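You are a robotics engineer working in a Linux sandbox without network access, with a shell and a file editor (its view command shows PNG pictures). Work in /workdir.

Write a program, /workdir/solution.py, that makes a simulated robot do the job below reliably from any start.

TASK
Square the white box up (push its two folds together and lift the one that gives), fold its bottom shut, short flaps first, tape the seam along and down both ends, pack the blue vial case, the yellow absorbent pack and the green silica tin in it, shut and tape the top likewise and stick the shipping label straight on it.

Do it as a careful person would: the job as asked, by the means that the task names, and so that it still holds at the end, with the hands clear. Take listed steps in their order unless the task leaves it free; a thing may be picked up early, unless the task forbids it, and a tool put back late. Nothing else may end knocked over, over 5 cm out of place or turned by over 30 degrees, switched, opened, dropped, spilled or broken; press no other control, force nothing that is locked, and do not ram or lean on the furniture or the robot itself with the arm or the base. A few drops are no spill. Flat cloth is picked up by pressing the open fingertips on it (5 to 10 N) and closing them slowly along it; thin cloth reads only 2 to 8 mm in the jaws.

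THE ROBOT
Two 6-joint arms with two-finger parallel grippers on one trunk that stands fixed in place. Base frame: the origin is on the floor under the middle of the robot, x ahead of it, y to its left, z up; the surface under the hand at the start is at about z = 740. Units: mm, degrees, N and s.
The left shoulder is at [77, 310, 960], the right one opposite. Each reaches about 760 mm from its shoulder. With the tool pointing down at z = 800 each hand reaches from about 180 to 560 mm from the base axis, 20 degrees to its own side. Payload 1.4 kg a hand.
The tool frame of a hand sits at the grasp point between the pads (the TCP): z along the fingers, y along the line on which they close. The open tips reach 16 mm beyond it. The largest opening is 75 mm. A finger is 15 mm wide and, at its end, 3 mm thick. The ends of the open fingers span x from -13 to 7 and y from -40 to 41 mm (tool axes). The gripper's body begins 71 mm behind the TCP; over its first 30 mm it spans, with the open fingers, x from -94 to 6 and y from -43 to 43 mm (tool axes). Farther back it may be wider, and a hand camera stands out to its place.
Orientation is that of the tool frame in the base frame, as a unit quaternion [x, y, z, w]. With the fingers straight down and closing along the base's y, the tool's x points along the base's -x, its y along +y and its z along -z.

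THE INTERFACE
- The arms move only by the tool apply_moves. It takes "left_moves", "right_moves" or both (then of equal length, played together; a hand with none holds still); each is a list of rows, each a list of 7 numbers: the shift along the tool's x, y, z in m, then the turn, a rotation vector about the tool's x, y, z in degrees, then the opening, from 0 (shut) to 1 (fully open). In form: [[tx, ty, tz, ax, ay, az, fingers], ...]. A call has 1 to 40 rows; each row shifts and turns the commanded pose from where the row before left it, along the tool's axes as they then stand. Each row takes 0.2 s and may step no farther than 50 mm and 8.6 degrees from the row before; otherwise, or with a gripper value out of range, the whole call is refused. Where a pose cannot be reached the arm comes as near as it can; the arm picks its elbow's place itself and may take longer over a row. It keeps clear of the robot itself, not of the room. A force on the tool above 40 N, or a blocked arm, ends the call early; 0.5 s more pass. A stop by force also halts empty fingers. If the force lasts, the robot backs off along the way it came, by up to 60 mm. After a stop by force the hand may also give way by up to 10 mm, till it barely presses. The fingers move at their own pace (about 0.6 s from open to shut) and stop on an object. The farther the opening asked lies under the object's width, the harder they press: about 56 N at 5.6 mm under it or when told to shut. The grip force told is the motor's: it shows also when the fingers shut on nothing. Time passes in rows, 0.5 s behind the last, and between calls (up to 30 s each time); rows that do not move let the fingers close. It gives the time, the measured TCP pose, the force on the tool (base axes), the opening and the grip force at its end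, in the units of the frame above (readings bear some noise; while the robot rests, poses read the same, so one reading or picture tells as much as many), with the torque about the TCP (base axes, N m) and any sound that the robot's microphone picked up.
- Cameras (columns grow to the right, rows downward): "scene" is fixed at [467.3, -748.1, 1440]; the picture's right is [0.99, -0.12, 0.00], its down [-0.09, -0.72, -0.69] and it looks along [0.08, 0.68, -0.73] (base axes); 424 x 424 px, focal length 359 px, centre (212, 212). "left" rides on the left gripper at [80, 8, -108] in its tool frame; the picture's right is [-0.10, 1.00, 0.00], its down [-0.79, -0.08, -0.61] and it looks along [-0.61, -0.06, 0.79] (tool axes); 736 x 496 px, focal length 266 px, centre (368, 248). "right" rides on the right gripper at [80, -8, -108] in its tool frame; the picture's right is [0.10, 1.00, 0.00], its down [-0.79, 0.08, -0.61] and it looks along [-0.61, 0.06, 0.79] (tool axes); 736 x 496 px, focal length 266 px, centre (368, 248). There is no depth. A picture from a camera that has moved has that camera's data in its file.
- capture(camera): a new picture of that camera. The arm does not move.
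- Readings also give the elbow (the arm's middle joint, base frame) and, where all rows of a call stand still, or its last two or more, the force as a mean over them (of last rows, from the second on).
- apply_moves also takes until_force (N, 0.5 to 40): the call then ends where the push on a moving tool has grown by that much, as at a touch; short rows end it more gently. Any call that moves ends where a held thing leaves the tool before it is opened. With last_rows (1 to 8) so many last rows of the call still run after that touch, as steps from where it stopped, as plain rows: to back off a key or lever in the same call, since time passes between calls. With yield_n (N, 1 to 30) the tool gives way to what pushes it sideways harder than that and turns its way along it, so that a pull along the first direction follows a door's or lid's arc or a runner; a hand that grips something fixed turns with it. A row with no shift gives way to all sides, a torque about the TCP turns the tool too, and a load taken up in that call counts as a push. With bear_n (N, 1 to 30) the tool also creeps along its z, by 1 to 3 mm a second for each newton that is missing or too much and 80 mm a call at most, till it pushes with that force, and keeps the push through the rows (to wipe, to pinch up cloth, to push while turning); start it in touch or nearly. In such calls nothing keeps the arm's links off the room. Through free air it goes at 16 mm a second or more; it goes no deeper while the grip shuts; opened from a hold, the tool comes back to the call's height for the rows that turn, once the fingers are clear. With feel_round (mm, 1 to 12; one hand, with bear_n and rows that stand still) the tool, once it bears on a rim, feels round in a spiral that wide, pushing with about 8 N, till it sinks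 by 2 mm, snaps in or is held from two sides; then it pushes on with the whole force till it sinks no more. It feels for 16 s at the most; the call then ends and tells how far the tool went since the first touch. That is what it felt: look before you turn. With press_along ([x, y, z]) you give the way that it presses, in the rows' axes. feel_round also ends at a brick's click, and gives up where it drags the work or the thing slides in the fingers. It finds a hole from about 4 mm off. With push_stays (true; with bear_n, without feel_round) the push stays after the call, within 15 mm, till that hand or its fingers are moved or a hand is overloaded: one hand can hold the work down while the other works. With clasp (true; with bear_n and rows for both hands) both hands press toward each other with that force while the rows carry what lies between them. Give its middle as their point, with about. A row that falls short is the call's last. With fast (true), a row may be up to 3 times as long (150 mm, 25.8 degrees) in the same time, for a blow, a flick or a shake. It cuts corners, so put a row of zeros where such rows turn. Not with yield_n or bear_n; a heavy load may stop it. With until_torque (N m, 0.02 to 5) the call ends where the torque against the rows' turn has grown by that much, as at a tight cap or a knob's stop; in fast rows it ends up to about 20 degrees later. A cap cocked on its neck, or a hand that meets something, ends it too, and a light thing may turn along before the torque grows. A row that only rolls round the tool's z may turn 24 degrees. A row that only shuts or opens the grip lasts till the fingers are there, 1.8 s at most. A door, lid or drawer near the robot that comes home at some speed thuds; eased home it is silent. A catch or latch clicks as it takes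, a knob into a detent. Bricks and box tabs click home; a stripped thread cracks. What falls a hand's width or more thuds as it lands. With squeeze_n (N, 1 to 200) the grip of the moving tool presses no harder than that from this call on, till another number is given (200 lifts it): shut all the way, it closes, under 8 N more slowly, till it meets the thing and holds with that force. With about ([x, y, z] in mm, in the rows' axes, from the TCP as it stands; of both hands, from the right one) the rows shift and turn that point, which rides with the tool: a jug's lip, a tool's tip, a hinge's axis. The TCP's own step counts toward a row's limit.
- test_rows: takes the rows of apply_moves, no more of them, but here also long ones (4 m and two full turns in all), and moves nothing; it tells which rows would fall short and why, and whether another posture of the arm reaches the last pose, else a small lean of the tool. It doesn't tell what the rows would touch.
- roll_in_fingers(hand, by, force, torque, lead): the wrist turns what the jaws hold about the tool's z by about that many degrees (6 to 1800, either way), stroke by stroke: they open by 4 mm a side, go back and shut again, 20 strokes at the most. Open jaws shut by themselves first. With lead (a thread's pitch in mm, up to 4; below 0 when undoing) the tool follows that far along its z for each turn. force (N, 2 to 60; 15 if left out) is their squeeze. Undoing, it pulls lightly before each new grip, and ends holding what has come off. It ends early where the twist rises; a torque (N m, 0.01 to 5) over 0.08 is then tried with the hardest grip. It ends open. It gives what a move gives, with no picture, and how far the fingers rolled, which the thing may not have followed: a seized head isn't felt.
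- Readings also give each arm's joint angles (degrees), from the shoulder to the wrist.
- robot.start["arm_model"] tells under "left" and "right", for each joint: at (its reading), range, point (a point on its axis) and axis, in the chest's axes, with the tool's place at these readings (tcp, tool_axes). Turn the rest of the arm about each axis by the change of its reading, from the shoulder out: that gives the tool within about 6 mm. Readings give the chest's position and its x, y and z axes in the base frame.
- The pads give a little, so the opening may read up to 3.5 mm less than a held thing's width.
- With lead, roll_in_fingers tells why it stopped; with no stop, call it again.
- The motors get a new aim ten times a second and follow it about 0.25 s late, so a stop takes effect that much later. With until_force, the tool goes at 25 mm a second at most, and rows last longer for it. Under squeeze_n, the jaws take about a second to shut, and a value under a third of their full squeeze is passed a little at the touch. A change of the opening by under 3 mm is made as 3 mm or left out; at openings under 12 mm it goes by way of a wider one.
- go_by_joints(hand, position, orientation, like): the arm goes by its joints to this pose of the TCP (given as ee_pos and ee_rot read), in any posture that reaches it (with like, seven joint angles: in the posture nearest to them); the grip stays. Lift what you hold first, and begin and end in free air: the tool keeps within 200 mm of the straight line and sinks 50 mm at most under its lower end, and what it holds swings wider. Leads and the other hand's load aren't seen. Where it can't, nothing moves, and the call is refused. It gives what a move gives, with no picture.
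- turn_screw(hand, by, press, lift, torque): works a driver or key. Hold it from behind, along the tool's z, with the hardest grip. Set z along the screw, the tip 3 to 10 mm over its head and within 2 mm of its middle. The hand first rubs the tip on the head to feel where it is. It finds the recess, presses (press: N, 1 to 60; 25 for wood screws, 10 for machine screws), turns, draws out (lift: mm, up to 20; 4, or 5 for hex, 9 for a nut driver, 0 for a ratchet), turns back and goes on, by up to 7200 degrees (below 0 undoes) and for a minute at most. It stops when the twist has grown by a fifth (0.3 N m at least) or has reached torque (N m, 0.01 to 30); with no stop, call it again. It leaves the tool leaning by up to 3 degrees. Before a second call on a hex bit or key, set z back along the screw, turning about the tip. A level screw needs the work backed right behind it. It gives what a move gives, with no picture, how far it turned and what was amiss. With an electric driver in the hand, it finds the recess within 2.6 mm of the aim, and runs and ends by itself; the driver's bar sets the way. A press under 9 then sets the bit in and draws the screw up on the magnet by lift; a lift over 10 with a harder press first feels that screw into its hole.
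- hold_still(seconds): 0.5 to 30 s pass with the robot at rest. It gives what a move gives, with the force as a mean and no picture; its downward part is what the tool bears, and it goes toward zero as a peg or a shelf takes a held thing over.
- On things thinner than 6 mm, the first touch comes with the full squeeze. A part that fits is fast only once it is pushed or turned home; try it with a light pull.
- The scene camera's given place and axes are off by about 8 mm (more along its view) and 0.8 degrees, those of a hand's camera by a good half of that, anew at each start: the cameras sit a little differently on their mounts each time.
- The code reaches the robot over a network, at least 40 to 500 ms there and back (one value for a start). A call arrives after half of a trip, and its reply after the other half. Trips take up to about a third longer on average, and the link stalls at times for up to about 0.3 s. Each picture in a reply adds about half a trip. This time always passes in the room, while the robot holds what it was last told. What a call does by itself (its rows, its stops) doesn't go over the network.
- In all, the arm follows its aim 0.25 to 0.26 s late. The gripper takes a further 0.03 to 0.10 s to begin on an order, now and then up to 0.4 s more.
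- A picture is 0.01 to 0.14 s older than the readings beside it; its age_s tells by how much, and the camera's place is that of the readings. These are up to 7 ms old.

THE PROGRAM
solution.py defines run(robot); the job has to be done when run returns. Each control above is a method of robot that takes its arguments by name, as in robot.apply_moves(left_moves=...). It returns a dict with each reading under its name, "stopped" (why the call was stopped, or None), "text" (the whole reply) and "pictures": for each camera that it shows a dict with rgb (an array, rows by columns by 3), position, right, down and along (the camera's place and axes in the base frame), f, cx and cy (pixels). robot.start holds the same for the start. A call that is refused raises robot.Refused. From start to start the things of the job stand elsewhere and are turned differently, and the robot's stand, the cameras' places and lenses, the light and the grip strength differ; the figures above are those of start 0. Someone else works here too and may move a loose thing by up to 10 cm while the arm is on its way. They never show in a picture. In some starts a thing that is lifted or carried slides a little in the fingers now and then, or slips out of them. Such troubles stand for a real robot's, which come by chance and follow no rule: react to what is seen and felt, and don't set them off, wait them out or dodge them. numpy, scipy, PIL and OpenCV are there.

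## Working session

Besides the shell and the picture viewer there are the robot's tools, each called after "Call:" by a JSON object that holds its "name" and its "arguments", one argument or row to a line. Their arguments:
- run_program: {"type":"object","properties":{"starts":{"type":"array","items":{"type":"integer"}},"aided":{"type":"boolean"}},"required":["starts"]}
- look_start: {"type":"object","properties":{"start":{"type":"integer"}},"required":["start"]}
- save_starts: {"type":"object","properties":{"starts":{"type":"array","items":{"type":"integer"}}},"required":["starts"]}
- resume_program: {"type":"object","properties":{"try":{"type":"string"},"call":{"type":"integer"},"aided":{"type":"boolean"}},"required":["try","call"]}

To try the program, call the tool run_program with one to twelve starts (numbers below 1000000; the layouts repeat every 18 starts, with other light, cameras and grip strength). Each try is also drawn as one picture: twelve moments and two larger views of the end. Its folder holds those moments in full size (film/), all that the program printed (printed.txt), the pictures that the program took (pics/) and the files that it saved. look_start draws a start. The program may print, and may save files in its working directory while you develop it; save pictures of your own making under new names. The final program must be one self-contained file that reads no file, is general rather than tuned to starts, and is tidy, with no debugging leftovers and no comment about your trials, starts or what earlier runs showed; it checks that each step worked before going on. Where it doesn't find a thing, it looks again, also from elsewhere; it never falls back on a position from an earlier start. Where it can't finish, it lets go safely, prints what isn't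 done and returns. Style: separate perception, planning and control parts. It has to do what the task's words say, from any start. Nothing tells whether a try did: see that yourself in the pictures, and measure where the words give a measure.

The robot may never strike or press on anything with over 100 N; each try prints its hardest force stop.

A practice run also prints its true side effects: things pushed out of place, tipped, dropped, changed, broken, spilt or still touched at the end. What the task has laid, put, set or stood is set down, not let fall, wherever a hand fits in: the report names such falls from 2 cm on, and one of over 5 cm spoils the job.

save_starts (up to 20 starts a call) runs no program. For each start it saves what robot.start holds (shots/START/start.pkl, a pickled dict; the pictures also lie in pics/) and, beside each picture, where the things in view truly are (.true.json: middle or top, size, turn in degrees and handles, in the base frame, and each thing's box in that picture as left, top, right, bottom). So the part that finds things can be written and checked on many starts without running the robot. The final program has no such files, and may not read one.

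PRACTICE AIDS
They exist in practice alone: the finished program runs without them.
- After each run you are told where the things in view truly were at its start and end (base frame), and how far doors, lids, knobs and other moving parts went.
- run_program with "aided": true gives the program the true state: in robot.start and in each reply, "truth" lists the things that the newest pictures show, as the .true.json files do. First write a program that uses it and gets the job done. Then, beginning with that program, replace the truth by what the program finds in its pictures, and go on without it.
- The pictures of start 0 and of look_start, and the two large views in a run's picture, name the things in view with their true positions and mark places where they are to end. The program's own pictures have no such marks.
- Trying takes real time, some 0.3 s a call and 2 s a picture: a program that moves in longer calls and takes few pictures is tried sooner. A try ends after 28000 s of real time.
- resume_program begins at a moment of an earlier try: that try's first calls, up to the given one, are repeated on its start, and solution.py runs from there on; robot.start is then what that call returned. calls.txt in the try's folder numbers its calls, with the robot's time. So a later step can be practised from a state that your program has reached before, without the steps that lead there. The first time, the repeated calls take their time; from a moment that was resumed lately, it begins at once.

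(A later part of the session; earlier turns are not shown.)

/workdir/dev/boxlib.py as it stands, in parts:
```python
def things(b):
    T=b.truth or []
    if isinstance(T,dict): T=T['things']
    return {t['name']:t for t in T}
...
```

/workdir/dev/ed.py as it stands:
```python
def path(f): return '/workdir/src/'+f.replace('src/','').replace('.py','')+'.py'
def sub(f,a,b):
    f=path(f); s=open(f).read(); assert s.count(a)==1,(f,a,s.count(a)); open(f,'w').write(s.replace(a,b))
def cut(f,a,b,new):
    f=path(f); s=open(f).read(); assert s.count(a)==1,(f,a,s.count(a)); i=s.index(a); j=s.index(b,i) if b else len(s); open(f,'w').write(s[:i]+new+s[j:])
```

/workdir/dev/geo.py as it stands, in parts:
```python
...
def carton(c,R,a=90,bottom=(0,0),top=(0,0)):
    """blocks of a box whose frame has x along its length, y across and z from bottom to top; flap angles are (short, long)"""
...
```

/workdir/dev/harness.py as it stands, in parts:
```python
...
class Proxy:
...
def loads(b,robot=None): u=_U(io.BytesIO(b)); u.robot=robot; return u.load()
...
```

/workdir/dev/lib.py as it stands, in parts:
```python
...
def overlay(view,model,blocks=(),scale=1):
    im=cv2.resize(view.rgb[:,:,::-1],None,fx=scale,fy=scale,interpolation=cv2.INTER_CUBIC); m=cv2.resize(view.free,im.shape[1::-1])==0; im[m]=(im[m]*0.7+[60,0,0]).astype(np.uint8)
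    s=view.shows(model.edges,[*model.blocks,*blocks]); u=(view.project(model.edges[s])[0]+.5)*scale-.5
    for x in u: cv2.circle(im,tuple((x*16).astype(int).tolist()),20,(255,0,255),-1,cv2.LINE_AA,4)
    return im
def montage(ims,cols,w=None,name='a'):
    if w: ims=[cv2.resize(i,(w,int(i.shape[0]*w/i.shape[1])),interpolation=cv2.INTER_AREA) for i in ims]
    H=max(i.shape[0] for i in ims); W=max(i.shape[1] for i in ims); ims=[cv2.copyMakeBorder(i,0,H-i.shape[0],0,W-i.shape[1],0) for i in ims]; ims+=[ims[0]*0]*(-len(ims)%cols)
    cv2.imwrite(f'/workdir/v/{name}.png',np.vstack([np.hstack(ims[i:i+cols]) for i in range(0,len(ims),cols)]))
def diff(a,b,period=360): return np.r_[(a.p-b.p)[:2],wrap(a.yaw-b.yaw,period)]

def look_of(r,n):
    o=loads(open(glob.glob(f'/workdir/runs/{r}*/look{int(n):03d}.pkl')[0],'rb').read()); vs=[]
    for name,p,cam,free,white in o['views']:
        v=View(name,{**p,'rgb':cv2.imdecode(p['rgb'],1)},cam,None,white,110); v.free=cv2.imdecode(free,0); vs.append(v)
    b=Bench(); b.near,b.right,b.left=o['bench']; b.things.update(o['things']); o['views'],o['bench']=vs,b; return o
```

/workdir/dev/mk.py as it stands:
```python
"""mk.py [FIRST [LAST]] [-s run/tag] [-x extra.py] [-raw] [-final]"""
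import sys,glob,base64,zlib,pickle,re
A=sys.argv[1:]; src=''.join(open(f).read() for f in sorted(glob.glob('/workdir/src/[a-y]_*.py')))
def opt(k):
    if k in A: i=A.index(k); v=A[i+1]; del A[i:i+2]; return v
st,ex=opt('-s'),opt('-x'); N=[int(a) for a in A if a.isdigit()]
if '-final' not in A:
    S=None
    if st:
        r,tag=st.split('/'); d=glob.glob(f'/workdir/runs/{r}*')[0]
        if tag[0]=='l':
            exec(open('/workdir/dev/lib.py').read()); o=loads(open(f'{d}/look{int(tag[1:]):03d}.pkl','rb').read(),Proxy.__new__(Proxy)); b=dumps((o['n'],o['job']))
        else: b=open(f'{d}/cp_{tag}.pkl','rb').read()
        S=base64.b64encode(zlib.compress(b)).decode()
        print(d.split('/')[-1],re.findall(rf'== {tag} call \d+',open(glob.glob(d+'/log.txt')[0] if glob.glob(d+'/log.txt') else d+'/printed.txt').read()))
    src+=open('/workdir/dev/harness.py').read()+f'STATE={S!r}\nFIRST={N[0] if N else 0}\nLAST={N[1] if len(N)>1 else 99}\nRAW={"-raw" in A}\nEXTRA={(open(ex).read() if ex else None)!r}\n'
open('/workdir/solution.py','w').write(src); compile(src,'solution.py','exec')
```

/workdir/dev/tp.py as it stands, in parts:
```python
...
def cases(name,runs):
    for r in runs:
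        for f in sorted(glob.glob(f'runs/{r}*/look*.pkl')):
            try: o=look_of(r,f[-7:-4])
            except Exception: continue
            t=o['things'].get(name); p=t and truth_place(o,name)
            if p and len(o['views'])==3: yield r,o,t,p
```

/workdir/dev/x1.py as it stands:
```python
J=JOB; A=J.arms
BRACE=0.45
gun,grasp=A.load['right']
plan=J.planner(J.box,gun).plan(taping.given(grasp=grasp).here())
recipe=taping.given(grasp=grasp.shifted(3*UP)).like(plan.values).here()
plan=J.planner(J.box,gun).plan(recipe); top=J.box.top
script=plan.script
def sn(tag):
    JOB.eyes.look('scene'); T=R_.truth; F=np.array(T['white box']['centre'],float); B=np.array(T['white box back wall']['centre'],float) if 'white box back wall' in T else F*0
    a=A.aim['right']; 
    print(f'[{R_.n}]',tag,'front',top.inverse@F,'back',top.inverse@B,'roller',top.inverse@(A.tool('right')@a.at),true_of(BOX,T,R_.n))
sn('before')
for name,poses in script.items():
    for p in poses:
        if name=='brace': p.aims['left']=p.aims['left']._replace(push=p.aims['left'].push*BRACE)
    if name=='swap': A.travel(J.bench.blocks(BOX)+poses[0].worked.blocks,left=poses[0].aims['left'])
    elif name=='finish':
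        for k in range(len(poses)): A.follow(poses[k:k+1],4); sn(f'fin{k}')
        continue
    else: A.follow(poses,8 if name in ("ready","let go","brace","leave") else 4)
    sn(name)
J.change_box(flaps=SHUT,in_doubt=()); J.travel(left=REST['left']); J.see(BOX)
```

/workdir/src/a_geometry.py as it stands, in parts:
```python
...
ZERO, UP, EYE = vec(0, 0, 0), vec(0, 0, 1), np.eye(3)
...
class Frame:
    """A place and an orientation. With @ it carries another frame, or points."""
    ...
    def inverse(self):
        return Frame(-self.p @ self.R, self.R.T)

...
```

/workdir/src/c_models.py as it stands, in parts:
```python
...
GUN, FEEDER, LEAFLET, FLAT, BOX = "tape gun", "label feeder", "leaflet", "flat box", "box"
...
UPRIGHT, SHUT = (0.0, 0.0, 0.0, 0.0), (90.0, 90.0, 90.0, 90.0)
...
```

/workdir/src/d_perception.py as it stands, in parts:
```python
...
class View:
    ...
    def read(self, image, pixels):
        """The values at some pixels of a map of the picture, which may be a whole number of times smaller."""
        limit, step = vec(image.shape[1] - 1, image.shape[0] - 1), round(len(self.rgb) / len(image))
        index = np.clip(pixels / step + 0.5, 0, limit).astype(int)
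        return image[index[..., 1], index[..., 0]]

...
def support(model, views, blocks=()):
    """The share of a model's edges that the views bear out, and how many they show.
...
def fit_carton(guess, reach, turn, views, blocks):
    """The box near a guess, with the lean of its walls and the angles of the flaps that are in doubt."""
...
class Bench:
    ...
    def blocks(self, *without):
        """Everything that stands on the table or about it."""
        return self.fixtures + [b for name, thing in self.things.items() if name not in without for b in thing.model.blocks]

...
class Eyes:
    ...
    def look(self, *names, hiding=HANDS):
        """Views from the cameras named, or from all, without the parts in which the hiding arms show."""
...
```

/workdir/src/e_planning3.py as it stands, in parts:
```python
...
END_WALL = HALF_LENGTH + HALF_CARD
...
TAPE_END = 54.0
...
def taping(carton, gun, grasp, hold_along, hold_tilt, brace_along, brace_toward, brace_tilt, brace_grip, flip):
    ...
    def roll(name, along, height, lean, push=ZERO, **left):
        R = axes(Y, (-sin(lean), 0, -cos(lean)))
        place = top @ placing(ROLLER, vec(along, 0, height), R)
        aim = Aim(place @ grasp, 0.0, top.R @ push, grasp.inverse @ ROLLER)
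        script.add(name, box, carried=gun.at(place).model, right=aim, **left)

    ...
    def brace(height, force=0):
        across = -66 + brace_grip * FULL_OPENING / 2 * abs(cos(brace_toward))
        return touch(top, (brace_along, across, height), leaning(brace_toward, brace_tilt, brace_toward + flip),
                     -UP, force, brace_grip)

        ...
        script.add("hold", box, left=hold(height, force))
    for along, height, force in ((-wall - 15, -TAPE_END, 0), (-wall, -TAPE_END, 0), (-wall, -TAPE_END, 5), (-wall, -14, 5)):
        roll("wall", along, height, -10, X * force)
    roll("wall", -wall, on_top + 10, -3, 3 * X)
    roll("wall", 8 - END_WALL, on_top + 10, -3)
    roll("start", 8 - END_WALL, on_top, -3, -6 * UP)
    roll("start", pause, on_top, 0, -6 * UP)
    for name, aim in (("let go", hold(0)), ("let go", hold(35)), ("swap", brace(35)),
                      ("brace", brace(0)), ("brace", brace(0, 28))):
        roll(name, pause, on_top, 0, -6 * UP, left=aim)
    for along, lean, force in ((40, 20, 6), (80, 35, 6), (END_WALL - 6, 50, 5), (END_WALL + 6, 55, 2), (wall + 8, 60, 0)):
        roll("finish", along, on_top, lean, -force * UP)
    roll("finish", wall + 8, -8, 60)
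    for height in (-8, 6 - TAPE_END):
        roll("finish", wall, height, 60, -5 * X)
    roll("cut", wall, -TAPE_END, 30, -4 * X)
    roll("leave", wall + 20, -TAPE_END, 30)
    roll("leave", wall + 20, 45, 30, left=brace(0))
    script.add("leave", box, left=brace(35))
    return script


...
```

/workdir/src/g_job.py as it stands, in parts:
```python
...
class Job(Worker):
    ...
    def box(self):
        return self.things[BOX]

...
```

Call:
{"name": "resume_program", "arguments": {
  "try": "104_start26",
  "call": 255,
  "aided": true
}}

```text
start 26: the program ran to its end; ended at 639 s after 40 calls; force stops 0; side effects: parcel gun is still touched; picture: runs/109_start26/film.png
truly, at the start (base frame, mm): blue vial case middle [363.0, 235.0, 759.0], turned -110.0 degrees; white box inside top [422.0, 5.0, 818.0], turned -112.0 degrees; yellow absorbent pack middle [465.0, 426.0, 755.0], turned -24.0 degrees; green silica tin middle [313.0, -290.0, 758.0], turned -86.0 degrees; shipping label middle [485.0, 254.0, 815.0], turned -72.0 degrees; white box back bottom flap middle [325.0, -118.0, 751.0], turned to 0.0 degrees (shut 90.0, open 0.0); white box right bottom flap middle [316.0, -152.0, 744.0], turned to -0.0 degrees (shut 90.0, open 0.0); white box front bottom flap middle [381.0, 22.0, 742.0], turned to 0.0 degrees (shut 90.0, open 0.0); label feeder middle [510.0, 262.0, 777.0], turned -72.0 degrees; white box left bottom flap middle [398.0, 53.0, 748.0], turned to 0.0 degrees (shut 90.0, open 0.0); white box back wall middle [408.0, -151.0, 751.0], turned to 178.0 degrees (shut 90.0, open 0.0); white box right wall middle [395.0, -183.0, 744.0], turned to 2.0 degrees (shut 90.0, open 0.0); white box left wall middle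 [477.0, 21.0, 748.0], turned to 2.0 degrees (shut 90.0, open 0.0); white box back top flap middle [490.0, -184.0, 751.0], turned to 0.0 degrees (shut 90.0, open 0.0); white box right top flap middle [474.0, -215.0, 744.0], turned to -0.0 degrees (shut 90.0, open 0.0); white box front top flap middle [546.0, -44.0, 742.0], turned to 0.0 degrees (shut 90.0, open 0.0)
truly, at the end (base frame, mm): white box middle [431.0, -251.0, 866.0], turned -43.0 degrees; blue vial case middle [363.0, 235.0, 759.0], turned -110.0 degrees; white box inside top [483.0, -194.0, 911.0], turned -43.0 degrees; yellow absorbent pack middle [465.0, 426.0, 755.0], turned -24.0 degrees; green silica tin middle [313.0, -290.0, 758.0], turned -86.0 degrees; shipping label middle [485.0, 254.0, 815.0], turned -72.0 degrees; red tape gun middle [349.0, -68.0, 1109.0], turned -43.0 degrees; white box left bottom flap middle [429.0, -145.0, 913.0], turned to 90.0 degrees (shut 90.0, open 0.0); label feeder middle [510.0, 262.0, 777.0], turned -72.0 degrees; white box left wall middle [401.0, -119.0, 866.0], turned to 89.1 degrees (shut 90.0, open 0.0); white box back bottom flap middle [511.0, -167.0, 917.0], turned to 90.3 degrees (shut 90.0, open 0.0); white box front bottom flap middle [457.0, -222.0, 917.0], turned to 90.3 degrees (shut 90.0, open 0.0); white box back wall middle [536.0, -139.0, 866.0], turned to 90.9 degrees (shut 90.0, open 0.0); white box right bottom flap middle [538.0, -244.0, 913.0], turned to 90.0 degrees (shut 90.0, open 0.0); white box left top flap middle [402.0, -120.0, 781.0], turned to 1.3 degrees (shut 90.0, open 0.0); white box back top flap middle [533.0, -142.0, 778.0], turned to 6.3 degrees (shut 90.0, open 0.0)
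truly, parts that move: white box back bottom flap turns from 90 (shut) to 0 (open) degrees: 0 at the start, 0 to 90.3 on the way, 90.3 at the end; white box right bottom flap turns from 90 (shut) to 0 (open) degrees: -0 at the start, -0 to 90.1 on the way, 90 at the end; white box front bottom flap turns from 90 (shut) to 0 (open) degrees: 0 at the start, 0 to 90.3 on the way, 90.3 at the end; white box left bottom flap turns from 90 (shut) to 0 (open) degrees: 0 at the start, 0 to 90.1 on the way, 90 at the end; white box back wall turns from 90 (shut) to 0 (open) degrees: 178 at the start, 90.9 to 178 on the way, 90.9 at the end; white box right wall turns from 90 (shut) to 0 (open) degrees: 2 at the start, 2 to 89.1 on the way, 89.1 at the end; white box left wall turns from 90 (shut) to 0 (open) degrees: 2 at the start, 2 to 89.1 on the way, 89.1 at the end; white box back top flap turns from 90 (shut) to 0 (open) degrees: 0 at the start, 0 to 6.3 on the way, 6.3 at the end
-2.3  89.  -53. ] back [ -8.4 -65.  -53. ] roller [-103.9   -0.    22.6] (478,-190,134) z866 tip180 wall89 lb90 fb90 bb90 rb90
  [264] heard rip, rip, rip, rip stopped None
[265] start front [ -2.3  89.  -53. ] back [ -8.4 -65.  -53. ] roller [-36.4  -1.7  15.4] (478,-190,134) z866 tip180 wall89 lb90 fb90 bb90 rb90
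[267] let go front [ -2.3  89.  -53. ] back [ -8.4 -65.  -53. ] roller [-35.8  -2.5  15.7] (478,-190,134) z866 tip180 wall89 lb90 fb90 bb90 rb90
[269] swap front [ -2.3  89.  -53. ] back [ -8.4 -65.  -53. ] roller [-35.3  -2.5  15.7] (478,-190,134) z866 tip180 wall89 lb90 fb90 bb90 rb90
[271] brace front [ -2.3  89.  -53. ] back [ -8.4 -65.  -53. ] roller [-35.   -2.2  16.2] (478,-190,134) z866 tip180 wall89 lb90 fb90 bb90 rb90
  [272] heard rip, rip, rip stopped None
[273] fin0 front [ -2.4  87.6 -53. ] back [ -8.5 -66.5 -53. ] roller [34.5 -1.5 15.6] (478,-188,135) z866 tip180 wall89 lb90 fb90 bb90 rb90
  [274] heard rip, rip, rip stopped None
[275] fin1 front [ -2.4  87.6 -53. ] back [ -8.5 -66.5 -53. ] roller [76.1  0.7 16.1] (478,-188,135) z866 tip180 wall89 lb90 fb90 bb90 rb90
  [276] heard rip stopped None
[277] fin2 front [ -2.4  86.2 -53. ] back [ -9.2 -67.1 -53. ] roller [103.9   2.3  14.5] (480,-188,135) z866 tip180 wall89 lb90 fb90 bb90 rb90
[279] fin3 front [ -2.4  86.2 -53. ] back [ -9.2 -67.1 -53. ] roller [124.    2.7   6.4] (480,-188,135) z866 tip180 wall89 lb90 fb90 bb90 rb90
[281] fin4 front [ -2.4  86.2 -53. ] back [ -9.2 -67.1 -53. ] roller [134.7  -0.9  12.6] (480,-188,135) z866 tip180 wall89 lb90 fb90 bb90 rb90
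[283] fin5 front [ -2.4  86.2 -53. ] back [ -9.2 -67.1 -53. ] roller [134.5   0.1  -6.1] (480,-188,135) z866 tip180 wall89 lb90 fb90 bb90 rb90
  [284] heard rip stopped None
[285] fin6 front [-12.3  86.6 -53. ] back [-14.2 -67.6 -53. ] roller [117.    7.1  -3. ] (485,-193,136) z866 tip180 wall89 lb90 fb90 bb90 rb90
[287] fin7 front [-12.3  86.6 -53. ] back [-14.2 -67.6 -53. ] roller [118.1   7.1 -42.3] (485,-193,136) z866 tip180 wall89 lb90 fb90 bb90 rb90
  [288] heard rip, snap stopped None
[289] cut front [-12.4  85.1 -53. ] back [-14.2 -69.1 -53. ] roller [118.3  -2.4 -47. ] (486,-192,136) z866 tip180 wall89 lb90 fb90 bb90 rb90
[291] leave front [-12.9  88.7 -53. ] back [-14.1 -64.8 -53. ] roller [145.5  -2.3  49.2] (484,-195,136) z866 tip180 wall89 lb90 fb90 bb90 rb90
  [295] box (488,-183,139) tip0 lean1 [90,90,90,90] T (484,-195,136) z866 tip180 wall91 lb90 fb90 bb90 rb90 bt6 1s
== 99 call 295 t=638
END cpu 3
```

```bash
cd /workdir && cat > dev/t.py <<'E'
from ed import *
sub('e_planning3.py','''("brace", brace(0)), ("brace", brace(0, 28))):
        roll(name, pause, on_top, 0, -6 * UP, left=aim)
    for along, lean, force in ((40, 20, 6), (80, 35, 6), (END_WALL - 6, 50, 5), (END_WALL + 6, 55, 2), (wall + 8, 60, 0)):
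        roll("finish", along, on_top, lean, -force * UP)
    roll("finish", wall + 8, -8, 60)
    for height in (-8, 6 - TAPE_END):
        roll("finish", wall, height, 60, -5 * X)
''','''("brace", brace(0)), ("brace", brace(0, 12))):
        roll(name, pause, on_top, 0, -6 * UP, left=aim)
    for along, lean, force in ((40, 20, 6), (80, 35, 6), (END_WALL - 6, 50, 5), (END_WALL + 6, 55, 2), (wall + 8, 60, 0)):
        roll("finish", along, on_top, lean, -force * UP)
    roll("finish", wall + 8, -8, 60)
    for height in (-8, 6 - TAPE_END):
        roll("finish", wall, height, 60, -5 * X, left=brace(0, 22 + 6 * carton.bottom_shut))
''')
E
PYTHONPATH=dev python dev/t.py; sed -i 's/^BRACE=0.45/BRACE=1/' dev/x1.py; python dev/mk.py 99 99 -s 104_start26/l413 -x dev/x1.py
```

```text
104_start26 []
```

Call:
{"name": "resume_program", "arguments": {
  "try": "104_start26",
  "call": 413,
  "aided": true
}}

```text
start 26: the program ran to its end; ended at 1057 s after 40 calls; force stops 0; side effects: parcel gun is still touched; picture: runs/110_start26/film.png
truly, at the start (base frame, mm): blue vial case middle [363.0, 235.0, 759.0], turned -110.0 degrees; white box inside top [422.0, 5.0, 818.0], turned -112.0 degrees; yellow absorbent pack middle [465.0, 426.0, 755.0], turned -24.0 degrees; green silica tin middle [313.0, -290.0, 758.0], turned -86.0 degrees; shipping label middle [485.0, 254.0, 815.0], turned -72.0 degrees; white box back bottom flap middle [325.0, -118.0, 751.0], turned to 0.0 degrees (shut 90.0, open 0.0); white box right bottom flap middle [316.0, -152.0, 744.0], turned to -0.0 degrees (shut 90.0, open 0.0); white box front bottom flap middle [381.0, 22.0, 742.0], turned to 0.0 degrees (shut 90.0, open 0.0); label feeder middle [510.0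, 262.0, 777.0], turned -72.0 degrees; white box left bottom flap middle [398.0, 53.0, 748.0], turned to 0.0 degrees (shut 90.0, open 0.0); white box back wall middle [408.0, -151.0, 751.0], turned to 178.0 degrees (shut 90.0, open 0.0); white box right wall middle [395.0, -183.0, 744.0], turned to 2.0 degrees (shut 90.0, open 0.0); white box left wall middle [477.0, 21.0, 748.0], turned to 2.0 degrees (shut 90.0, open 0.0); white box back top flap middle [490.0, -184.0, 751.0], turned to 0.0 degrees (shut 90.0, open 0.0); white box right top flap middle [474.0, -215.0, 744.0], turned to -0.0 degrees (shut 90.0, open 0.0); white box front top flap middle [546.0, -44.0, 742.0], turned to 0.0 degrees (shut 90.0, open 0.0)
truly, at the end (base frame, mm): white box middle [439.0, -257.0, 866.0], turned -44.0 degrees; blue vial case middle [363.0, 235.0, 759.0], turned -110.0 degrees; white box inside top [492.0, -201.0, 911.0], turned -44.0 degrees; yellow absorbent pack middle [465.0, 426.0, 755.0], turned -24.0 degrees; green silica tin middle [313.0, -290.0, 758.0], turned -86.0 degrees; shipping label middle [485.0, 254.0, 815.0], turned -72.0 degrees; red tape gun middle [350.0, -68.0, 1111.0], turned -37.0 degrees; white box left bottom flap middle [439.0, -151.0, 913.0], turned to 90.0 degrees (shut 90.0, open 0.0); label feeder middle [510.0, 262.0, 777.0], turned -72.0 degrees; white box left wall middle [412.0, -124.0, 866.0], turned to 89.1 degrees (shut 90.0, open 0.0); white box front bottom flap middle [466.0, -229.0, 917.0], turned to 90.3 degrees (shut 90.0, open 0.0); white box back bottom flap middle [520.0, -174.0, 916.0], turned to 90.3 degrees (shut 90.0, open 0.0); white box back wall middle [547.0, -147.0, 866.0], turned to 90.9 degrees (shut 90.0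, open 0.0); white box left top flap middle [412.0, -125.0, 781.0], turned to 0.1 degrees (shut 90.0, open 0.0); white box right bottom flap middle [547.0, -252.0, 913.0], turned to 90.0 degrees (shut 90.0, open 0.0); white box back top flap middle [542.0, -151.0, 777.0], turned to 8.6 degrees (shut 90.0, open 0.0)
truly, parts that move: white box back bottom flap turns from 90 (shut) to 0 (open) degrees: 0 at the start, 0 to 90.3 on the way, 90.3 at the end; white box right bottom flap turns from 90 (shut) to 0 (open) degrees: -0 at the start, -0 to 90.1 on the way, 90 at the end; white box front bottom flap turns from 90 (shut) to 0 (open) degrees: 0 at the start, 0 to 90.3 on the way, 90.3 at the end; white box left bottom flap turns from 90 (shut) to 0 (open) degrees: 0 at the start, 0 to 90.2 on the way, 90 at the end; white box back wall turns from 90 (shut) to 0 (open) degrees: 178 at the start, 90.8 to 178 on the way, 90.9 at the end; white box right wall turns from 90 (shut) to 0 (open) degrees: 2 at the start, 2 to 89.2 on the way, 89.1 at the end; white box left wall turns from 90 (shut) to 0 (open) degrees: 2 at the start, 2 to 89.2 on the way, 89.1 at the end; white box back top flap turns from 90 (shut) to 0 (open) degrees: 0 at the start, 0 to 8.6 on the way, 8.6 at the end
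 None
[421] wall front [ -8.4  88.4 -53. ] back [-13.4 -65.  -53. ] roller [-104.9    0.4   21.1] (486,-195,135) z866 tip180 wall89 lb90 fb90 bb90 rb90
  [422] heard rip, rip, rip stopped None
[423] start front [ -8.4  88.4 -53. ] back [-14.1 -65.7 -53. ] roller [-30.8   1.4   9.8] (486,-195,135) z866 tip180 wall89 lb90 fb90 bb90 rb90
  [424] heard rip stopped None
[425] let go front [-16.9  88.8 -53. ] back [-23.3 -64.6 -53. ] roller [-30.9   1.1  10.8] (492,-202,135) z866 tip180 wall89 lb90 fb90 bb90 rb90
[427] swap front [-16.9  88.8 -53. ] back [-23.3 -64.6 -53. ] roller [-30.2   1.4  10. ] (492,-202,135) z866 tip180 wall89 lb90 fb90 bb90 rb90
[429] brace front [-17.6  88.1 -53. ] back [-23.3 -66.  -53. ] roller [-30.2   1.4  10. ] (493,-201,135) z866 tip180 wall89 lb90 fb90 bb90 rb90
  [430] heard rip, rip, rip, rip stopped None
[431] fin0 front [-17.1  84.5 -53. ] back [-23.5 -68.8 -54. ] roller [39.6  1.6 10.7] (495,-198,135) z866 tip179 wall89 lb90 fb90 bb90 rb90
  [432] heard rip, rip stopped None
[433] fin1 front [-17.8  83.8 -53. ] back [-22.8 -69.5 -54. ] roller [78.5  3.2 11.6] (496,-198,135) z866 tip179 wall89 lb90 fb90 bb90 rb90
[435] fin2 front [-18.6  83.2 -53. ] back [-23.5 -70.2 -54. ] roller [121.6  11.1 -13.2] (496,-198,135) z866 tip179 wall89 lb90 fb90 bb90 rb90
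[437] fin3 front [-18.6  83.2 -53. ] back [-23.5 -70.2 -54. ] roller [126.9   3.4   0.9] (496,-198,135) z866 tip179 wall89 lb90 fb90 bb90 rb90
[439] fin4 front [-18.6  83.2 -53. ] back [-23.5 -70.2 -54. ] roller [135.7   0.5   9.8] (496,-198,135) z866 tip179 wall89 lb90 fb90 bb90 rb90
[441] fin5 front [-18.6  83.2 -53. ] back [-23.5 -70.2 -54. ] roller [135.9   0.8  -8.2] (496,-198,135) z866 tip179 wall89 lb90 fb90 bb90 rb90
[443] fin6 front [-18.3  72.5 -53. ] back [-23.3 -80.8 -57. ] roller [106.5  17.6   2.3] (504,-190,135) z864 tip178 wall89 lb90 fb90 bb90 rb90 ft-3
[445] fin7 front [-18.3  72.5 -53. ] back [-23.3 -80.8 -57. ] roller [106.8  15.9 -36.8] (504,-190,135) z864 tip178 wall89 lb90 fb90 bb90 rb90 ft-3
  [446] heard snap stopped None
[447] cut front [-18.3  72.5 -53. ] back [-23.3 -80.8 -57. ] roller [108.4   3.9 -47.7] (504,-190,135) z864 tip178 wall89 lb90 fb90 bb90 rb90 ft-3
[449] leave front [-18.3  88.8 -53. ] back [-24.  -65.2 -53. ] roller [145.1  -0.4  46.4] (493,-202,135) z866 tip180 wall89 lb90 fb90 bb90 rb90
  [453] box (496,-189,138) tip0 lean0 [90,90,90,90] T (493,-202,135) z866 tip180 wall91 lb90 fb90 bb90 rb90 bt9 1s
== 99 call 453 t=1056
END cpu 3
```

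```bash
cd /workdir && cat > dev/feet.py <<'E'
import sys,glob,re
sys.path.insert(0,'dev')
from lib import *
for r in sorted(sum((glob.glob(f'runs/{a}*') for a in sys.argv[1:]),[])):
    log=open(r+'/log.txt').read(); c={int(k):int(n) for k,n in re.findall(r'== (\d+) call (\d+)',log)}
    if 3 not in c: continue
    o=[]; last=None
    for f in sorted(glob.glob(r+'/look*.pkl')):
        n=int(re.findall(r'look(\d+)',f)[0])
        if not c[3]-1<=n<=c.get(5,999): continue
        T=loads(open(f,'rb').read(),Proxy.__new__(Proxy))['truth']
        v=tuple(round(T.get(f'white box {k} top flap',{}).get('now',0)) for k in ('front','back'))
        if v!=last: o.append(f"{n}{'*' if n>c.get(4,999) else ''}:{v[0]},{v[1]}"); last=v
    print(r[5:],' '.join(o))
E
export OMP_NUM_THREADS=1; python dev/feet.py 100 101 104
```

```text
100_start0 89:0,0 117:0,1 146*:1,1 150*:1,-1 158*:1,1 166*:2,1 173*:1,2 210*:0,2
100_start1 89:0,1 93:-1,1 109:-2,1 135*:-2,0 146*:0,0 173*:1,0 181*:1,2
100_start2 92:0,1 112:-1,1 149*:0,1 153*:0,0 161*:0,1 176*:1,1
100_start3 107:0,1 127:-1,1 168*:0,1 191*:1,2 227*:0,2
100_start4 100:0,1 104:-2,1 157*:0,0 177*:1,1 184*:1,2 220*:0,2
100_start6 102:1,2 114:1,1 130:0,1 179*:1,1 186*:0,1
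101_start25 102:-1,1 122:-2,1 159*:0,0 171*:0,1 179*:1,1 186*:0,1 247*:0,2
101_start27 109:0,1 129:-1,1 184*:-1,0 196*:0,0 204*:0,1 211*:1,2
101_start28 84:8,0 104:8,1 161*:9,1 172*:8,1 215*:9,1
101_start29 116:-2,1 173*:-2,0 177*:0,0 185*:0,1 193*:1,1
101_start31 106:0,2 110:1,2 126:0,1 167*:0,-1 174*:0,0 186*:0,1
101_start32 102:0,0 106:1,0 122:1,1 159*:0,1 190*:1,1 197*:0,1 201*:0,2 208*:1,1 244*:0,1
101_start33 122:1,1 199*:0,1
101_start34 109:0,1 113:-2,1 166*:0,0 178*:0,2 186*:1,2 230*:1,1
104_start23 120:1,1 152:0,1 171:1,1 208:-7,0 450:-6,0 517:-7,0
104_start26 90:2,2 102:1,2 122:0,1 164:1,1 225*:1,6 233*:0,5 248*:0,6 459*:0,9
104_start28 83:5,0 95:6,0 107:6,1 164*:7,1 171*:7,2 216*:6,2 230*:6,1 247*:7,0
104_start30 86:0,2 90:2,2 98:1,1 129:0,1 158*:0,0 178*:0,1 185*:1,2 221*:0,2
104_start35 116:2,1 128:1,1 177*:0,1 197*:1,1 204*:2,2 241*:1,2
104_start36 99:0,1 119:-1,1 160*:0,0 180*:1,1 187*:1,2
104_start37 99:0,1 119:-1,1 160*:0,0 172*:0,1 180*:1,1 187*:2,1 195*:2,2 223*:1,2 275*:1,8 312*:0,8 328*:0,9 381*:0,8
104_start38 108:0,1 112:1,1 233*:0,1
```

```bash
cd /workdir && head -12 runs/110_start26/log.txt | cut -c1-200; head -8 runs/109_start26/log.txt | cut -c1-200; grep -E "^(41[4-9]|42[0-9]) " runs/110_start26/moves.txt | cut -c1-250;  grep -E "^(25[4-9]|26[0-9]) " runs/109_start26/moves.txt | cut -c1-250; grep -n "def told_joints" -B2 -A22 src/e_planning.py
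```

```text
 taping  w0.3 1s  
 taping  w0.3 0s  
[414] before front [ -7.7  87.6 -53. ] back [-13.5 -66.4 -53. ] roller [-205.5  -20.4  158. ] (486,-194,135) z866 tip180 wall89 lb90 fb90 bb90 rb90
[416] ready front [ -7.7  87.6 -53. ] back [-13.5 -66.4 -53. ] roller [-166.1    0.7  -26.2] (486,-194,135) z866 tip180 wall89 lb90 fb90 bb90 rb90
[418] hold front [ -7.7  89.  -53. ] back [-13.4 -65.  -53. ] roller [-166.5    0.7  -26.3] (485,-195,135) z866 tip180 wall89 lb90 fb90 bb90 rb90
  [419] heard rip, rip, rip stopped None
[421] wall front [ -8.4  88.4 -53. ] back [-13.4 -65.  -53. ] roller [-104.9    0.4   21.1] (486,-195,135) z866 tip180 wall89 lb90 fb90 bb90 rb90
  [422] heard rip, rip, rip stopped None
[423] start front [ -8.4  88.4 -53. ] back [-14.1 -65.7 -53. ] roller [-30.8   1.4   9.8] (486,-195,135) z866 tip180 wall89 lb90 fb90 bb90 rb90
  [424] heard rip stopped None
[425] let go front [-16.9  88.8 -53. ] back [-23.3 -64.6 -53. ] roller [-30.9   1.1  10.8] (492,-202,135) z866 tip180 wall89 lb90 fb90 bb90 rb90
[427] swap front [-16.9  88.8 -53. ] back [-23.3 -64.6 -53. ] roller [-30.2   1.4  10. ] (492,-202,135) z866 tip180 wall89 lb90 fb90 bb90 rb90
 taping  w0.3 1s  
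 taping  w0.6 0s  
[256] before front [ -2.3  89.  -53. ] back [ -8.4 -65.  -53. ] roller [-206.6  -23.4  159.1] (478,-190,135) z866 tip180 wall89 lb88 fb47 bb46 rb88
[258] ready front [ -2.3  89.  -53. ] back [ -8.4 -65.  -53. ] roller [-168.1   -0.6  -26.3] (478,-190,135) z866 tip180 wall89 lb88 fb47 bb46 rb88
[260] hold front [ -2.3  89.  -53. ] back [ -9.1 -64.3 -53. ] roller [-167.7   -0.4  -26.9] (478,-190,135) z866 tip180 wall89 lb90 fb90 bb90 rb90
  [261] heard rip, rip stopped None
[263] wall front [ -2.3  89.  -53. ] back [ -8.4 -65.  -53. ] roller [-103.9   -0.    22.6] (478,-190,134) z866 tip180 wall89 lb90 fb90 bb90 rb90
  [264] heard rip, rip, rip, rip stopped None
415 <module> 1r | l at [417 -117 1014] off [-0.2 -1.3 1.7] 1d ask [0 0 0] push [1 0 -1] F [-2 3 -2] w 74.9 | r at [608 -291 894] off [-0.4 -0.6 -1.2] 1d ask [0 0 0] push [2 1 4] F [6 -1 -2] w 21.7
417 <module> 31r | l at [432 -130 919] off [-14.8 11.4 -11.4] 5d ask [0 0 -26] push [2 -1 -25] F [-3 3 32] w 74.9
420 <module> 45r | r at [564 -250 941] off [-1. 0.4 -0.9] 0d ask [0 0 0] push [1 -1 4] F [6 -2 -2] w 21.7
422 <module> 26r | r at [504 -196 931] off [3.3 -5. -2.2] 1d ask [0 0 -6] push [0 0 -1] F [3 -2 2] w 21.7
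424 <module> 14r | l at [432 -130 954] off [0. -1.8 0.1] 1d ask [0 0 0] push [0 1 1] F [-1 3 -1] w 74.9 | r at [504 -196 931] off [3.6 -4.7 -1.2] 1d ask [0 0 -6] push [1 0 -1] F [3 -1 2] w 21.7
426 <module> 13r | l at [492 -114 960] off [1.8 2.1 2.1] 1d ask [0 0 0] push [0 -5 -1] F [-3 1 2] w 48.6
428 <module> 9r | l at [492 -113 919] off [-1.7 0.5 -1.6] 1d ask [0 0 -12] push [1 0 -11] F [-3 1 11] w 48.6 | r at [504 -196 931] off [2.8 -4.5 -2. ] 1d ask [0 0 -6] push [0 0 -1] F [1 0 2] w 21.7
257 <module> 1r | l at [414 -115 1014] off [-1. -1.3 3.2] 1d ask [0 0 0] push [1 -1 -3] F [-2 3 -2] w 74.9 | r at [604 -290 894] off [1.9 -1. -1.3] 0d ask [0 0 0] push [1 0 4] F [5 -1 -4] w 21.7
259 <module> 31r | l at [429 -129 919] off [-7. 2.1 -9.6] 2d ask [0 0 -26] push [-2 3 -20] F [-2 3 24] w 74.1
262 <module> 44r | r at [560 -249 941] off [-1.5 1.5 0.6] 1d ask [0 0 0] push [2 1 4] F [5 -1 -2] w 21.7
264 <module> 26r | r at [500 -194 931] off [9.5 -6.5 3.4] 2d ask [0 0 -6] push [2 2 -4] F [4 -1 4] w 21.7
266 <module> 14r | l at [429 -129 954] off [-1.8 0.2 2.8] 1d ask [0 0 0] push [1 -1 -3] F [-3 5 -1] w 74.9 | r at [500 -194 931] off [9.6 -5.4 3.7] 2d ask [0 0 -6] push [2 2 -4] F [3 -1 4] w 21.7
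268 <module> 13r | l at [489 -112 960] off [-0.8 -0.3 0.7] 1d ask [0 0 0] push [-1 0 0] F [1 0 1] w 47.9
12-
13-
14:def told_joints(hand, aim, offsets, burden=0.0):
15-    """The joint angles to command so that the tool is at its aim and pushes as it should."""
16-    q = joints_at(hand, aim.tool)
17-    torque = burden + (jacobian(hand, q, aim.tool @ aim.at).T @ aim.push if aim.push.any() else 0)
18-    return q - offsets + np.degrees(torque / JOINT_STIFFNESS)
19-
20-
21-TRAVEL_GAP = 22.0
22-JOINT_STEP = 4.0
23-
24-
25-class Route:
26-    """Finds a way in joint space for one arm, round blocks and the other arm."""
27-
28-    def __init__(self, hand, offsets, shape_at, blocks, other_arm, start, goal):
29-        self.hand, self.offsets, self.shape_at = hand, offsets, shape_at
30-        self.blocks, self.other_arm = blocks, other_arm
31-        self.start, self.goal, self.gap = start, goal, TRAVEL_GAP
32-        self.ends = [(q, self.clearance(q)) for q in (start, goal)]
33-        self.margin = min(5.0, joint_margin(start - offsets), joint_margin(goal - offsets)) - 0.1
34-
35-    def clearance(self, q):
36-        shape = self.shape_at(q)
```

```bash
cd /workdir && sed -n 215,300p src/d_perception.py; sed -n '/^class Bench/,$p' src/d_perception.py; cat dev/lib.py
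```

```text
        slopes = np.dstack([build(values + step * 0.1).edges - model.edges for step in np.eye(len(values))]) * 10

        def misfit(change):
            edges = model.edges + slopes @ change
            return np.concatenate([((view.project(edges[index])[0] - pixels) * across).sum(1)
                                   for view, index, pixels, across in pairs])

        values = values + robust_step(misfit, values, spreads, reach / 2.5)
    return values


def robust_step(misfit, values, spreads, scale):
    """The change of the values that makes the misfits small, giving large ones little weight."""
    count, base = len(values), misfit(0 * values)
    slopes = np.column_stack([misfit(step * 0.01) - base for step in np.eye(count)]) * 100
    prior, change = 1 / np.asarray(spreads, float) ** 2, np.zeros(count)
    for _ in range(6):
        weights = 0.15 / (1 + ((base + slopes @ change) / scale) ** 2) ** 2
        change = -np.linalg.solve(slopes.T * weights @ slopes + np.diag(prior),
                                  slopes.T @ (weights * base) + prior * values)
    return change


# The shares of a model's edges that must be found in the views to accept it, and to look no further.
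LIKELY, SURE = 0.56, 0.78


def support(model, views, blocks=()):
    """The share of a model's edges that the views bear out, and how many they show.

    The share is none if its colours are amiss. Grey does not count, as it takes on the table's tint in the shade,
    and white counts little against a colour, as it may be glare.
    """
    blocks, misses, shown, likeness, wanted = [*model.blocks, *blocks], [], 0, 0.0, 0.0
    for view in views:
        index, pixels, across, count = edge_pairs(model, view, blocks, 4)
        misses += list(np.abs(((view.project(model.edges[index])[0] - pixels) * across).sum(1)))
        shown += count
        skin = view.shows(model.skin, blocks) & (model.colours != "grey")
        likeness += skin_match(view, model.skin[skin], model.colours[skin], 1).sum()
        wanted += np.where(view.read(view.coloured["white"], view.project(model.skin[skin])[0]), 0.08, 0.3).sum()
    found = np.clip((4.0 - np.array(misses)) / 2.8, 0, 1).sum()
    return found / max(shown, 25) * (likeness >= wanted), shown


def share_coloured(points, colour, views, blocks):
    """The share of the points, as often as they are seen, that have a colour; None if hardly any is seen."""
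    seen = np.concatenate([view.read(view.coloured[colour], view.project(points[view.shows(points, blocks)])[0])
                           for view in views])
    return seen.mean() if len(seen) > len(points) / 3 else None


def locate(form, guess, reach, turn, views, blocks=()):
    found = search(form, guess, reach, turn, views, blocks) if reach else guess
    if reach > 40 or turn > 30:
        found = search(form, found, 20, 15, views, blocks)
    return nudged(found, refine(lambda values: form.at(nudged(found, values)), (8, 8, 8), views, blocks))


def fit_thing(guess, reach, turn, views, blocks):
    if guess.name == BOX:
        return fit_carton(guess, reach, turn, views, blocks)
    return guess.at(locate(guess.form, guess.place, reach, 1 if guess.is_round else turn, views, blocks))


def fit_carton(guess, reach, turn, views, blocks):
    """The box near a guess, with the lean of its walls and the angles of the flaps that are in doubt."""
    loose = not guess.bottom_shut and guess.flaps != SHUT
    cartons = [replace(guess, lean=guess.lean + lean) for lean in (-24, -12, 0, 12, 24)
               if not lean or loose and guess.tip == 90]
    if guess.in_doubt and reach:
        cartons.append(guess.folded(0, *guess.in_doubt))
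    found = max((c.at(locate(c.form, c.place, reach, turn, views, blocks)) for c in cartons),
                key=lambda c: agreement(c.model, views, blocks))
    for flap in guess.in_doubt:
        found = max((found.folded(angle, flap) for angle in range(-11, 96, 4)),
                    key=lambda c: agreement(edges_of(c.model), views, blocks, 2)
                    - 0.05 * abs(c.flaps[flap] - guess.flaps[flap]))

    def build(values):
        return replace(found, place=nudged(found.place, values), lean=found.lean + values[3] * loose,
                       flaps=tuple(found.flaps + values[4:] * np.isin(range(4), guess.in_doubt)), in_doubt=())

    return build(refine(lambda values: build(values).model, (6, 6, 4, 4, 4, 4, 4, 4), views, blocks))


class Bench:
    """What is known of the table and of the things on it."""

    def __init__(self):
        self.things = {}
        self.near, self.right, self.left = GRID_X[0], GRID_Y[0], GRID_Y[-1]

    @property
    def table(self):
        return block((self.near + 400, (self.left + self.right) / 2, TABLE - 50), (800, self.left - self.right, 100))

    @property
    def fixtures(self):
        """The trunk, and the wall that may stand at the table's left edge."""
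        return [*TRUNK, block((self.near + 200, self.left + 90, TABLE + 400), (1400, 200, 1000))]

    def blocks(self, *without):
        """Everything that stands on the table or about it."""
        return self.fixtures + [b for name, thing in self.things.items() if name not in without for b in thing.model.blocks]

    def put(self, thing):
        self.things[thing.name] = thing

    def inset(self, points):
        """How far points lie inside the table's edges."""
        x, y = points[..., 0], points[..., 1]
        return np.minimum(x - self.near, np.minimum(y - self.right, self.left - y))

    def measure_table(self, views):
        bare = colour_map(views, ["table"], 0) > 0.45
        rows, columns = np.flatnonzero(bare.sum(1) > 30), np.flatnonzero(bare.sum(0) > 12)
        if not len(rows) or not len(columns):
            raise Trouble("the table is not to be seen")
        self.near, self.right, self.left = GRID_X[rows[0]], GRID_Y[columns[0]], GRID_Y[columns[-1]]

    def spot(self, name, views):
        """Where on the table the thing's colours show best, if anywhere."""
        colours, height, width = CLUES[name][:3]
        within = self.inset(GRID) > 25 * (name in (FEEDER, LEAFLET, BOX))
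        if name in (FLAT, BOX, LEAFLET):
            within &= (GRID[..., 0] > 700) if name == LEAFLET else (GRID[..., 0] < 640)
        share = cv2.GaussianBlur(colour_map(views, colours, height) * within, (0, 0), width / 15)
        return GRID.reshape(-1, 3)[share.argmax()] if share.max() > 0.2 else None

    def find(self, name, views, others=()):
        """Looks for a thing as it is expected, then anywhere, also in the other states given.

        Tells whether it was found.
        """
        blocks, known = self.blocks(name), self.things.get(name)

        def guesses():
            if known:
                yield [(known, 0, 0), *((thing, 20, 8) for thing in (known, *others))]
                yield [(thing, 105, 25) for thing in (known, *others)]
            spot = self.spot(name, views)
            if spot is not None:
                place = level(750 if name == LEAFLET else spot[0], spot[1], known.place.yaw if known else 0)
                states = (*(known or thing_at(name, place, lost=True)).ways_up, *others)
                yield [(thing.at(place), *CLUES[name][3:]) for thing in states]

        best, most = None, 0
        for group in guesses():
            for guess, reach, turn in group:
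                if not telling(views, guess):
                    continue
                thing = fit_thing(guess, reach, turn, telling(views, guess), blocks)
                share, shown = support(thing.model, telling(views, thing), blocks)
                evidence = (share - 0.45) * shown / len(thing.model.edges)
                if share > LIKELY and evidence > 1.1 * most:
                    best, most, sure = thing, evidence, share > SURE
            if best and sure:
                break
        if best:
            self.put(best)
        return bool(best)

    def review(self, views, *without):
        """Finds anew the things that the views show to have left their places."""
        for name, thing in list(self.things.items()):
            if name not in without and name in LOOSE:
                share, shown = support(thing.model, telling(views, thing), self.blocks(name))
                if shown > 25 and share < LIKELY:
                    self.find(name, views)


class Eyes:
    """Takes pictures and knows where the cameras truly are."""

    def __init__(self, robot, arms):
        self.robot, self.arms = robot, arms
        self.mounts = {hand: camera_mount(hand) for hand in HANDS}
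        self.white = {name: np.ones(3) for name in CAMERAS}
        self.scene = None

    def look(self, *names, hiding=HANDS):
        """Views from the cameras named, or from all, without the parts in which the hiding arms show."""
        robot = balls(*(arm_shape(hand, self.arms.joints(hand), self.arms.width(hand) / FULL_OPENING)
                        for hand in hiding))
        views = []
        for name in names or CAMERAS:
            picture = self.robot.capture(camera=name)["pictures"][name]
            if name in HANDS:
                camera = self.arms.tool(name) @ self.mounts[name]
            else:
                camera = self.scene or Frame(picture["position"], axes(picture["along"], picture["right"]))
            views.append(View(name, picture, camera, robot, self.white[name]))
        return views

    def calibrate(self, views, readings, bench):
        """From the survey's views and the joint readings that go with those of the hands."""
        of = {name: [view for view in views if view.name == name] for name in CAMERAS}
        self.white = {name: white_of(of[name]) for name in CAMERAS}
        for view in views:
            view.white = self.white[view.name]
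        close = [view for view in views if view.name in HANDS]
        fit = Calibration(close, readings, {hand: mount_from_fingers(hand, of[hand]) for hand in HANDS})
        fit.fit_features()
        spots = {name: bench.spot(name, close) for name in (FLAT, *ITEM_SIZE)}
        rough = [fit_thing(thing_at(name, level(*spot[:2], 0)), *CLUES[name][3:], close[::3], TRUNK)
                 for name, spot in spots.items() if spot is not None]
        if not rough:
            raise Trouble("neither the box nor what goes in it is to be seen")
        for thing in fit.fit_things(rough):
            bench.put(thing)
        self.mounts = {hand: fit.result(hand)[1] for hand in HANDS}
        self.arms.recalibrate({hand: fit.result(hand)[0] for hand in HANDS})
        bench.measure_table(close)
        for name in (*LOOSE, LEAFLET, FLAT):
            if not bench.find(name, close):
                bench.things.pop(name, None)
        known = joined(*(thing.model for thing in bench.things.values()))
        self.scene = align_camera(of["scene"], known, vec(6, 6, 10, 0.7, 0.7, 0.7), TRUNK)
import pickle,glob,time,sys
for f in sorted(glob.glob('/workdir/src/[a-y]_*.py')): exec(compile(open(f).read(),f,'exec'))
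exec(open('/workdir/dev/harness.py').read())
np.set_printoptions(precision=1,suppress=True,linewidth=200)
def given(p): return Frame(p['position'],np.column_stack([p['right'],p['down'],p['along']]))
def mkview(p,white=np.ones(3)):
    c=p['cam']; robot=balls(*(arm_shape(h,p['q'][h],p['w'][h]/75) for h in HANDS))
    return View(c,p,given(p) if c=='scene' else tool_at(c,p['q'][c])@camera_mount(c),robot,white,110)
def truth_of(log):
    T={}
    for p in log:
        t=p['truth'] or []; t=t['things'] if isinstance(t,dict) else t
        for x in t: T[x['name']]=x
    return T
def true_frames(T):
    o={}
    for n,k,d in ((CASE,CASE,0),(PACK,PACK,0),(TIN,TIN,0),(GUN,'red tape gun',0),(FEEDER,'label feeder',90)):
        if k in T: o[n]=level(*T[k]['centre'][:2],T[k]['yaw']+d)
    if GUN in o: o[GUN]=o[GUN]@Frame((37.5,8.5,0))
    if 'white box' in T: o[FLAT]=level(*T['white box']['centre'][:2],T['white box']['yaw']+90)@Frame((0,-75,0))
    if 'box leaflet' in T: o[LEAFLET]=level(*T['box leaflet']['centre'][:2],T['box leaflet']['yaw']+90)@Frame((-96.5,0,0))
    return o
def overlay(view,model,blocks=(),scale=1):
    im=cv2.resize(view.rgb[:,:,::-1],None,fx=scale,fy=scale,interpolation=cv2.INTER_CUBIC); m=cv2.resize(view.free,im.shape[1::-1])==0; im[m]=(im[m]*0.7+[60,0,0]).astype(np.uint8)
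    s=view.shows(model.edges,[*model.blocks,*blocks]); u=(view.project(model.edges[s])[0]+.5)*scale-.5
    for x in u: cv2.circle(im,tuple((x*16).astype(int).tolist()),20,(255,0,255),-1,cv2.LINE_AA,4)
    return im
def montage(ims,cols,w=None,name='a'):
    if w: ims=[cv2.resize(i,(w,int(i.shape[0]*w/i.shape[1])),interpolation=cv2.INTER_AREA) for i in ims]
    H=max(i.shape[0] for i in ims); W=max(i.shape[1] for i in ims); ims=[cv2.copyMakeBorder(i,0,H-i.shape[0],0,W-i.shape[1],0) for i in ims]; ims+=[ims[0]*0]*(-len(ims)%cols)
    cv2.imwrite(f'/workdir/v/{name}.png',np.vstack([np.hstack(ims[i:i+cols]) for i in range(0,len(ims),cols)]))
def diff(a,b,period=360): return np.r_[(a.p-b.p)[:2],wrap(a.yaw-b.yaw,period)]

def look_of(r,n):
    o=loads(open(glob.glob(f'/workdir/runs/{r}*/look{int(n):03d}.pkl')[0],'rb').read()); vs=[]
    for name,p,cam,free,white in o['views']:
        v=View(name,{**p,'rgb':cv2.imdecode(p['rgb'],1)},cam,None,white,110); v.free=cv2.imdecode(free,0); vs.append(v)
    b=Bench(); b.near,b.right,b.left=o['bench']; b.things.update(o['things']); o['views'],o['bench']=vs,b; return o
```

```bash
cd /workdir && cat > dev/t2.py <<'E'
import sys,glob,re
sys.path.insert(0,'dev')
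from lib import *
ims=[]
for r in ('109_','110_'):
    for f in sorted(glob.glob(f'runs/{r}*/look*.pkl'))[:9]:
        n=int(re.findall(r'look(\d+)',f)[0]); o=look_of(r,n); b=o['bench']; box=b.things[BOX]
        if n not in (256,414): box=replace(box,flaps=SHUT,in_doubt=(),lean=0.0)
        else: box=replace(box,in_doubt=())
        t=time.time(); e=fit_carton(box,20,4,o['views'],b.blocks(BOX))
        T=o['truth']; F=np.array(T['white box']['centre'],float); B=np.array(T['white box back wall']['centre'],float)
        print(r,n,'est',diff(box.place.inverse@e.place,Frame()),'true',(box.place.inverse@((F+B)/2))[:2],np.round(support(e.model,o['views'],b.blocks(BOX)),2),f'{time.time()-t:.1f}')
        if n in(269,273,427,431): ims.append(overlay(o['views'][0],e.model,scale=3)[350:900,200:800])
montage(ims,2)
E
export OMP_NUM_THREADS=1; python dev/t2.py
```

```text
109_ 256 est [-1.9  2.3 -1.6] true [-5.4 12. ] [  0.9 171. ] 0.1
109_ 258 est [ 1.6  1.8 -1.1] true [-5.4 12. ] [  0.9 166. ] 0.1
109_ 260 est [ 0.9  2.1 -1.3] true [-5.7 12.3] [  0.9 164. ] 0.2
109_ 263 est [ 1.4  2.4 -1. ] true [-5.4 12. ] [  0.9 252. ] 0.1
109_ 265 est [ 1.8  2.5 -1. ] true [-5.4 12. ] [  0.9 279. ] 0.1
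109_ 267 est [ 0.9  2.6 -0.8] true [-5.4 12. ] [  0.9 286. ] 0.1
109_ 269 est [ 1.6  2.5 -1.1] true [-5.4 12. ] [  0.9 286. ] 0.1
109_ 271 est [ 1.8  2.5 -1. ] true [-5.4 12. ] [  0.9 285. ] 0.2
109_ 273 est [0.2 1.7 0. ] true [-5.4 10.6] [  0.8 329. ] 0.1
110_ 414 est [-6.3  0.2 -1.3] true [-10.6  10.6] [  0.9 169. ] 0.1
110_ 416 est [-5.6  0.3 -1.6] true [-10.6  10.6] [  0.9 168. ] 0.1
110_ 418 est [-5.3  1.5 -1.3] true [-10.5  12. ] [  0.9 167. ] 0.1
110_ 421 est [-4.8  1.8 -1.1] true [-10.9  11.7] [  0.8 250. ] 0.1
110_ 423 est [-6.1 27.2 -2.6] true [-11.3  11.3] [  0.7 295. ] 0.1
110_ 425 est [-15.4  25.7  -1.9] true [-20.1  12.1] [  0.7 311. ] 0.1
110_ 427 est [-13.5   2.   -1. ] true [-20.1  12.1] [  0.8 286. ] 0.2
110_ 429 est [-14.    1.5  -1.5] true [-20.5  11.1] [  0.8 288. ] 0.1
110_ 431 est [-15.5  -1.8  -0.3] true [-20.3   7.9] [  0.8 334. ] 0.1
```

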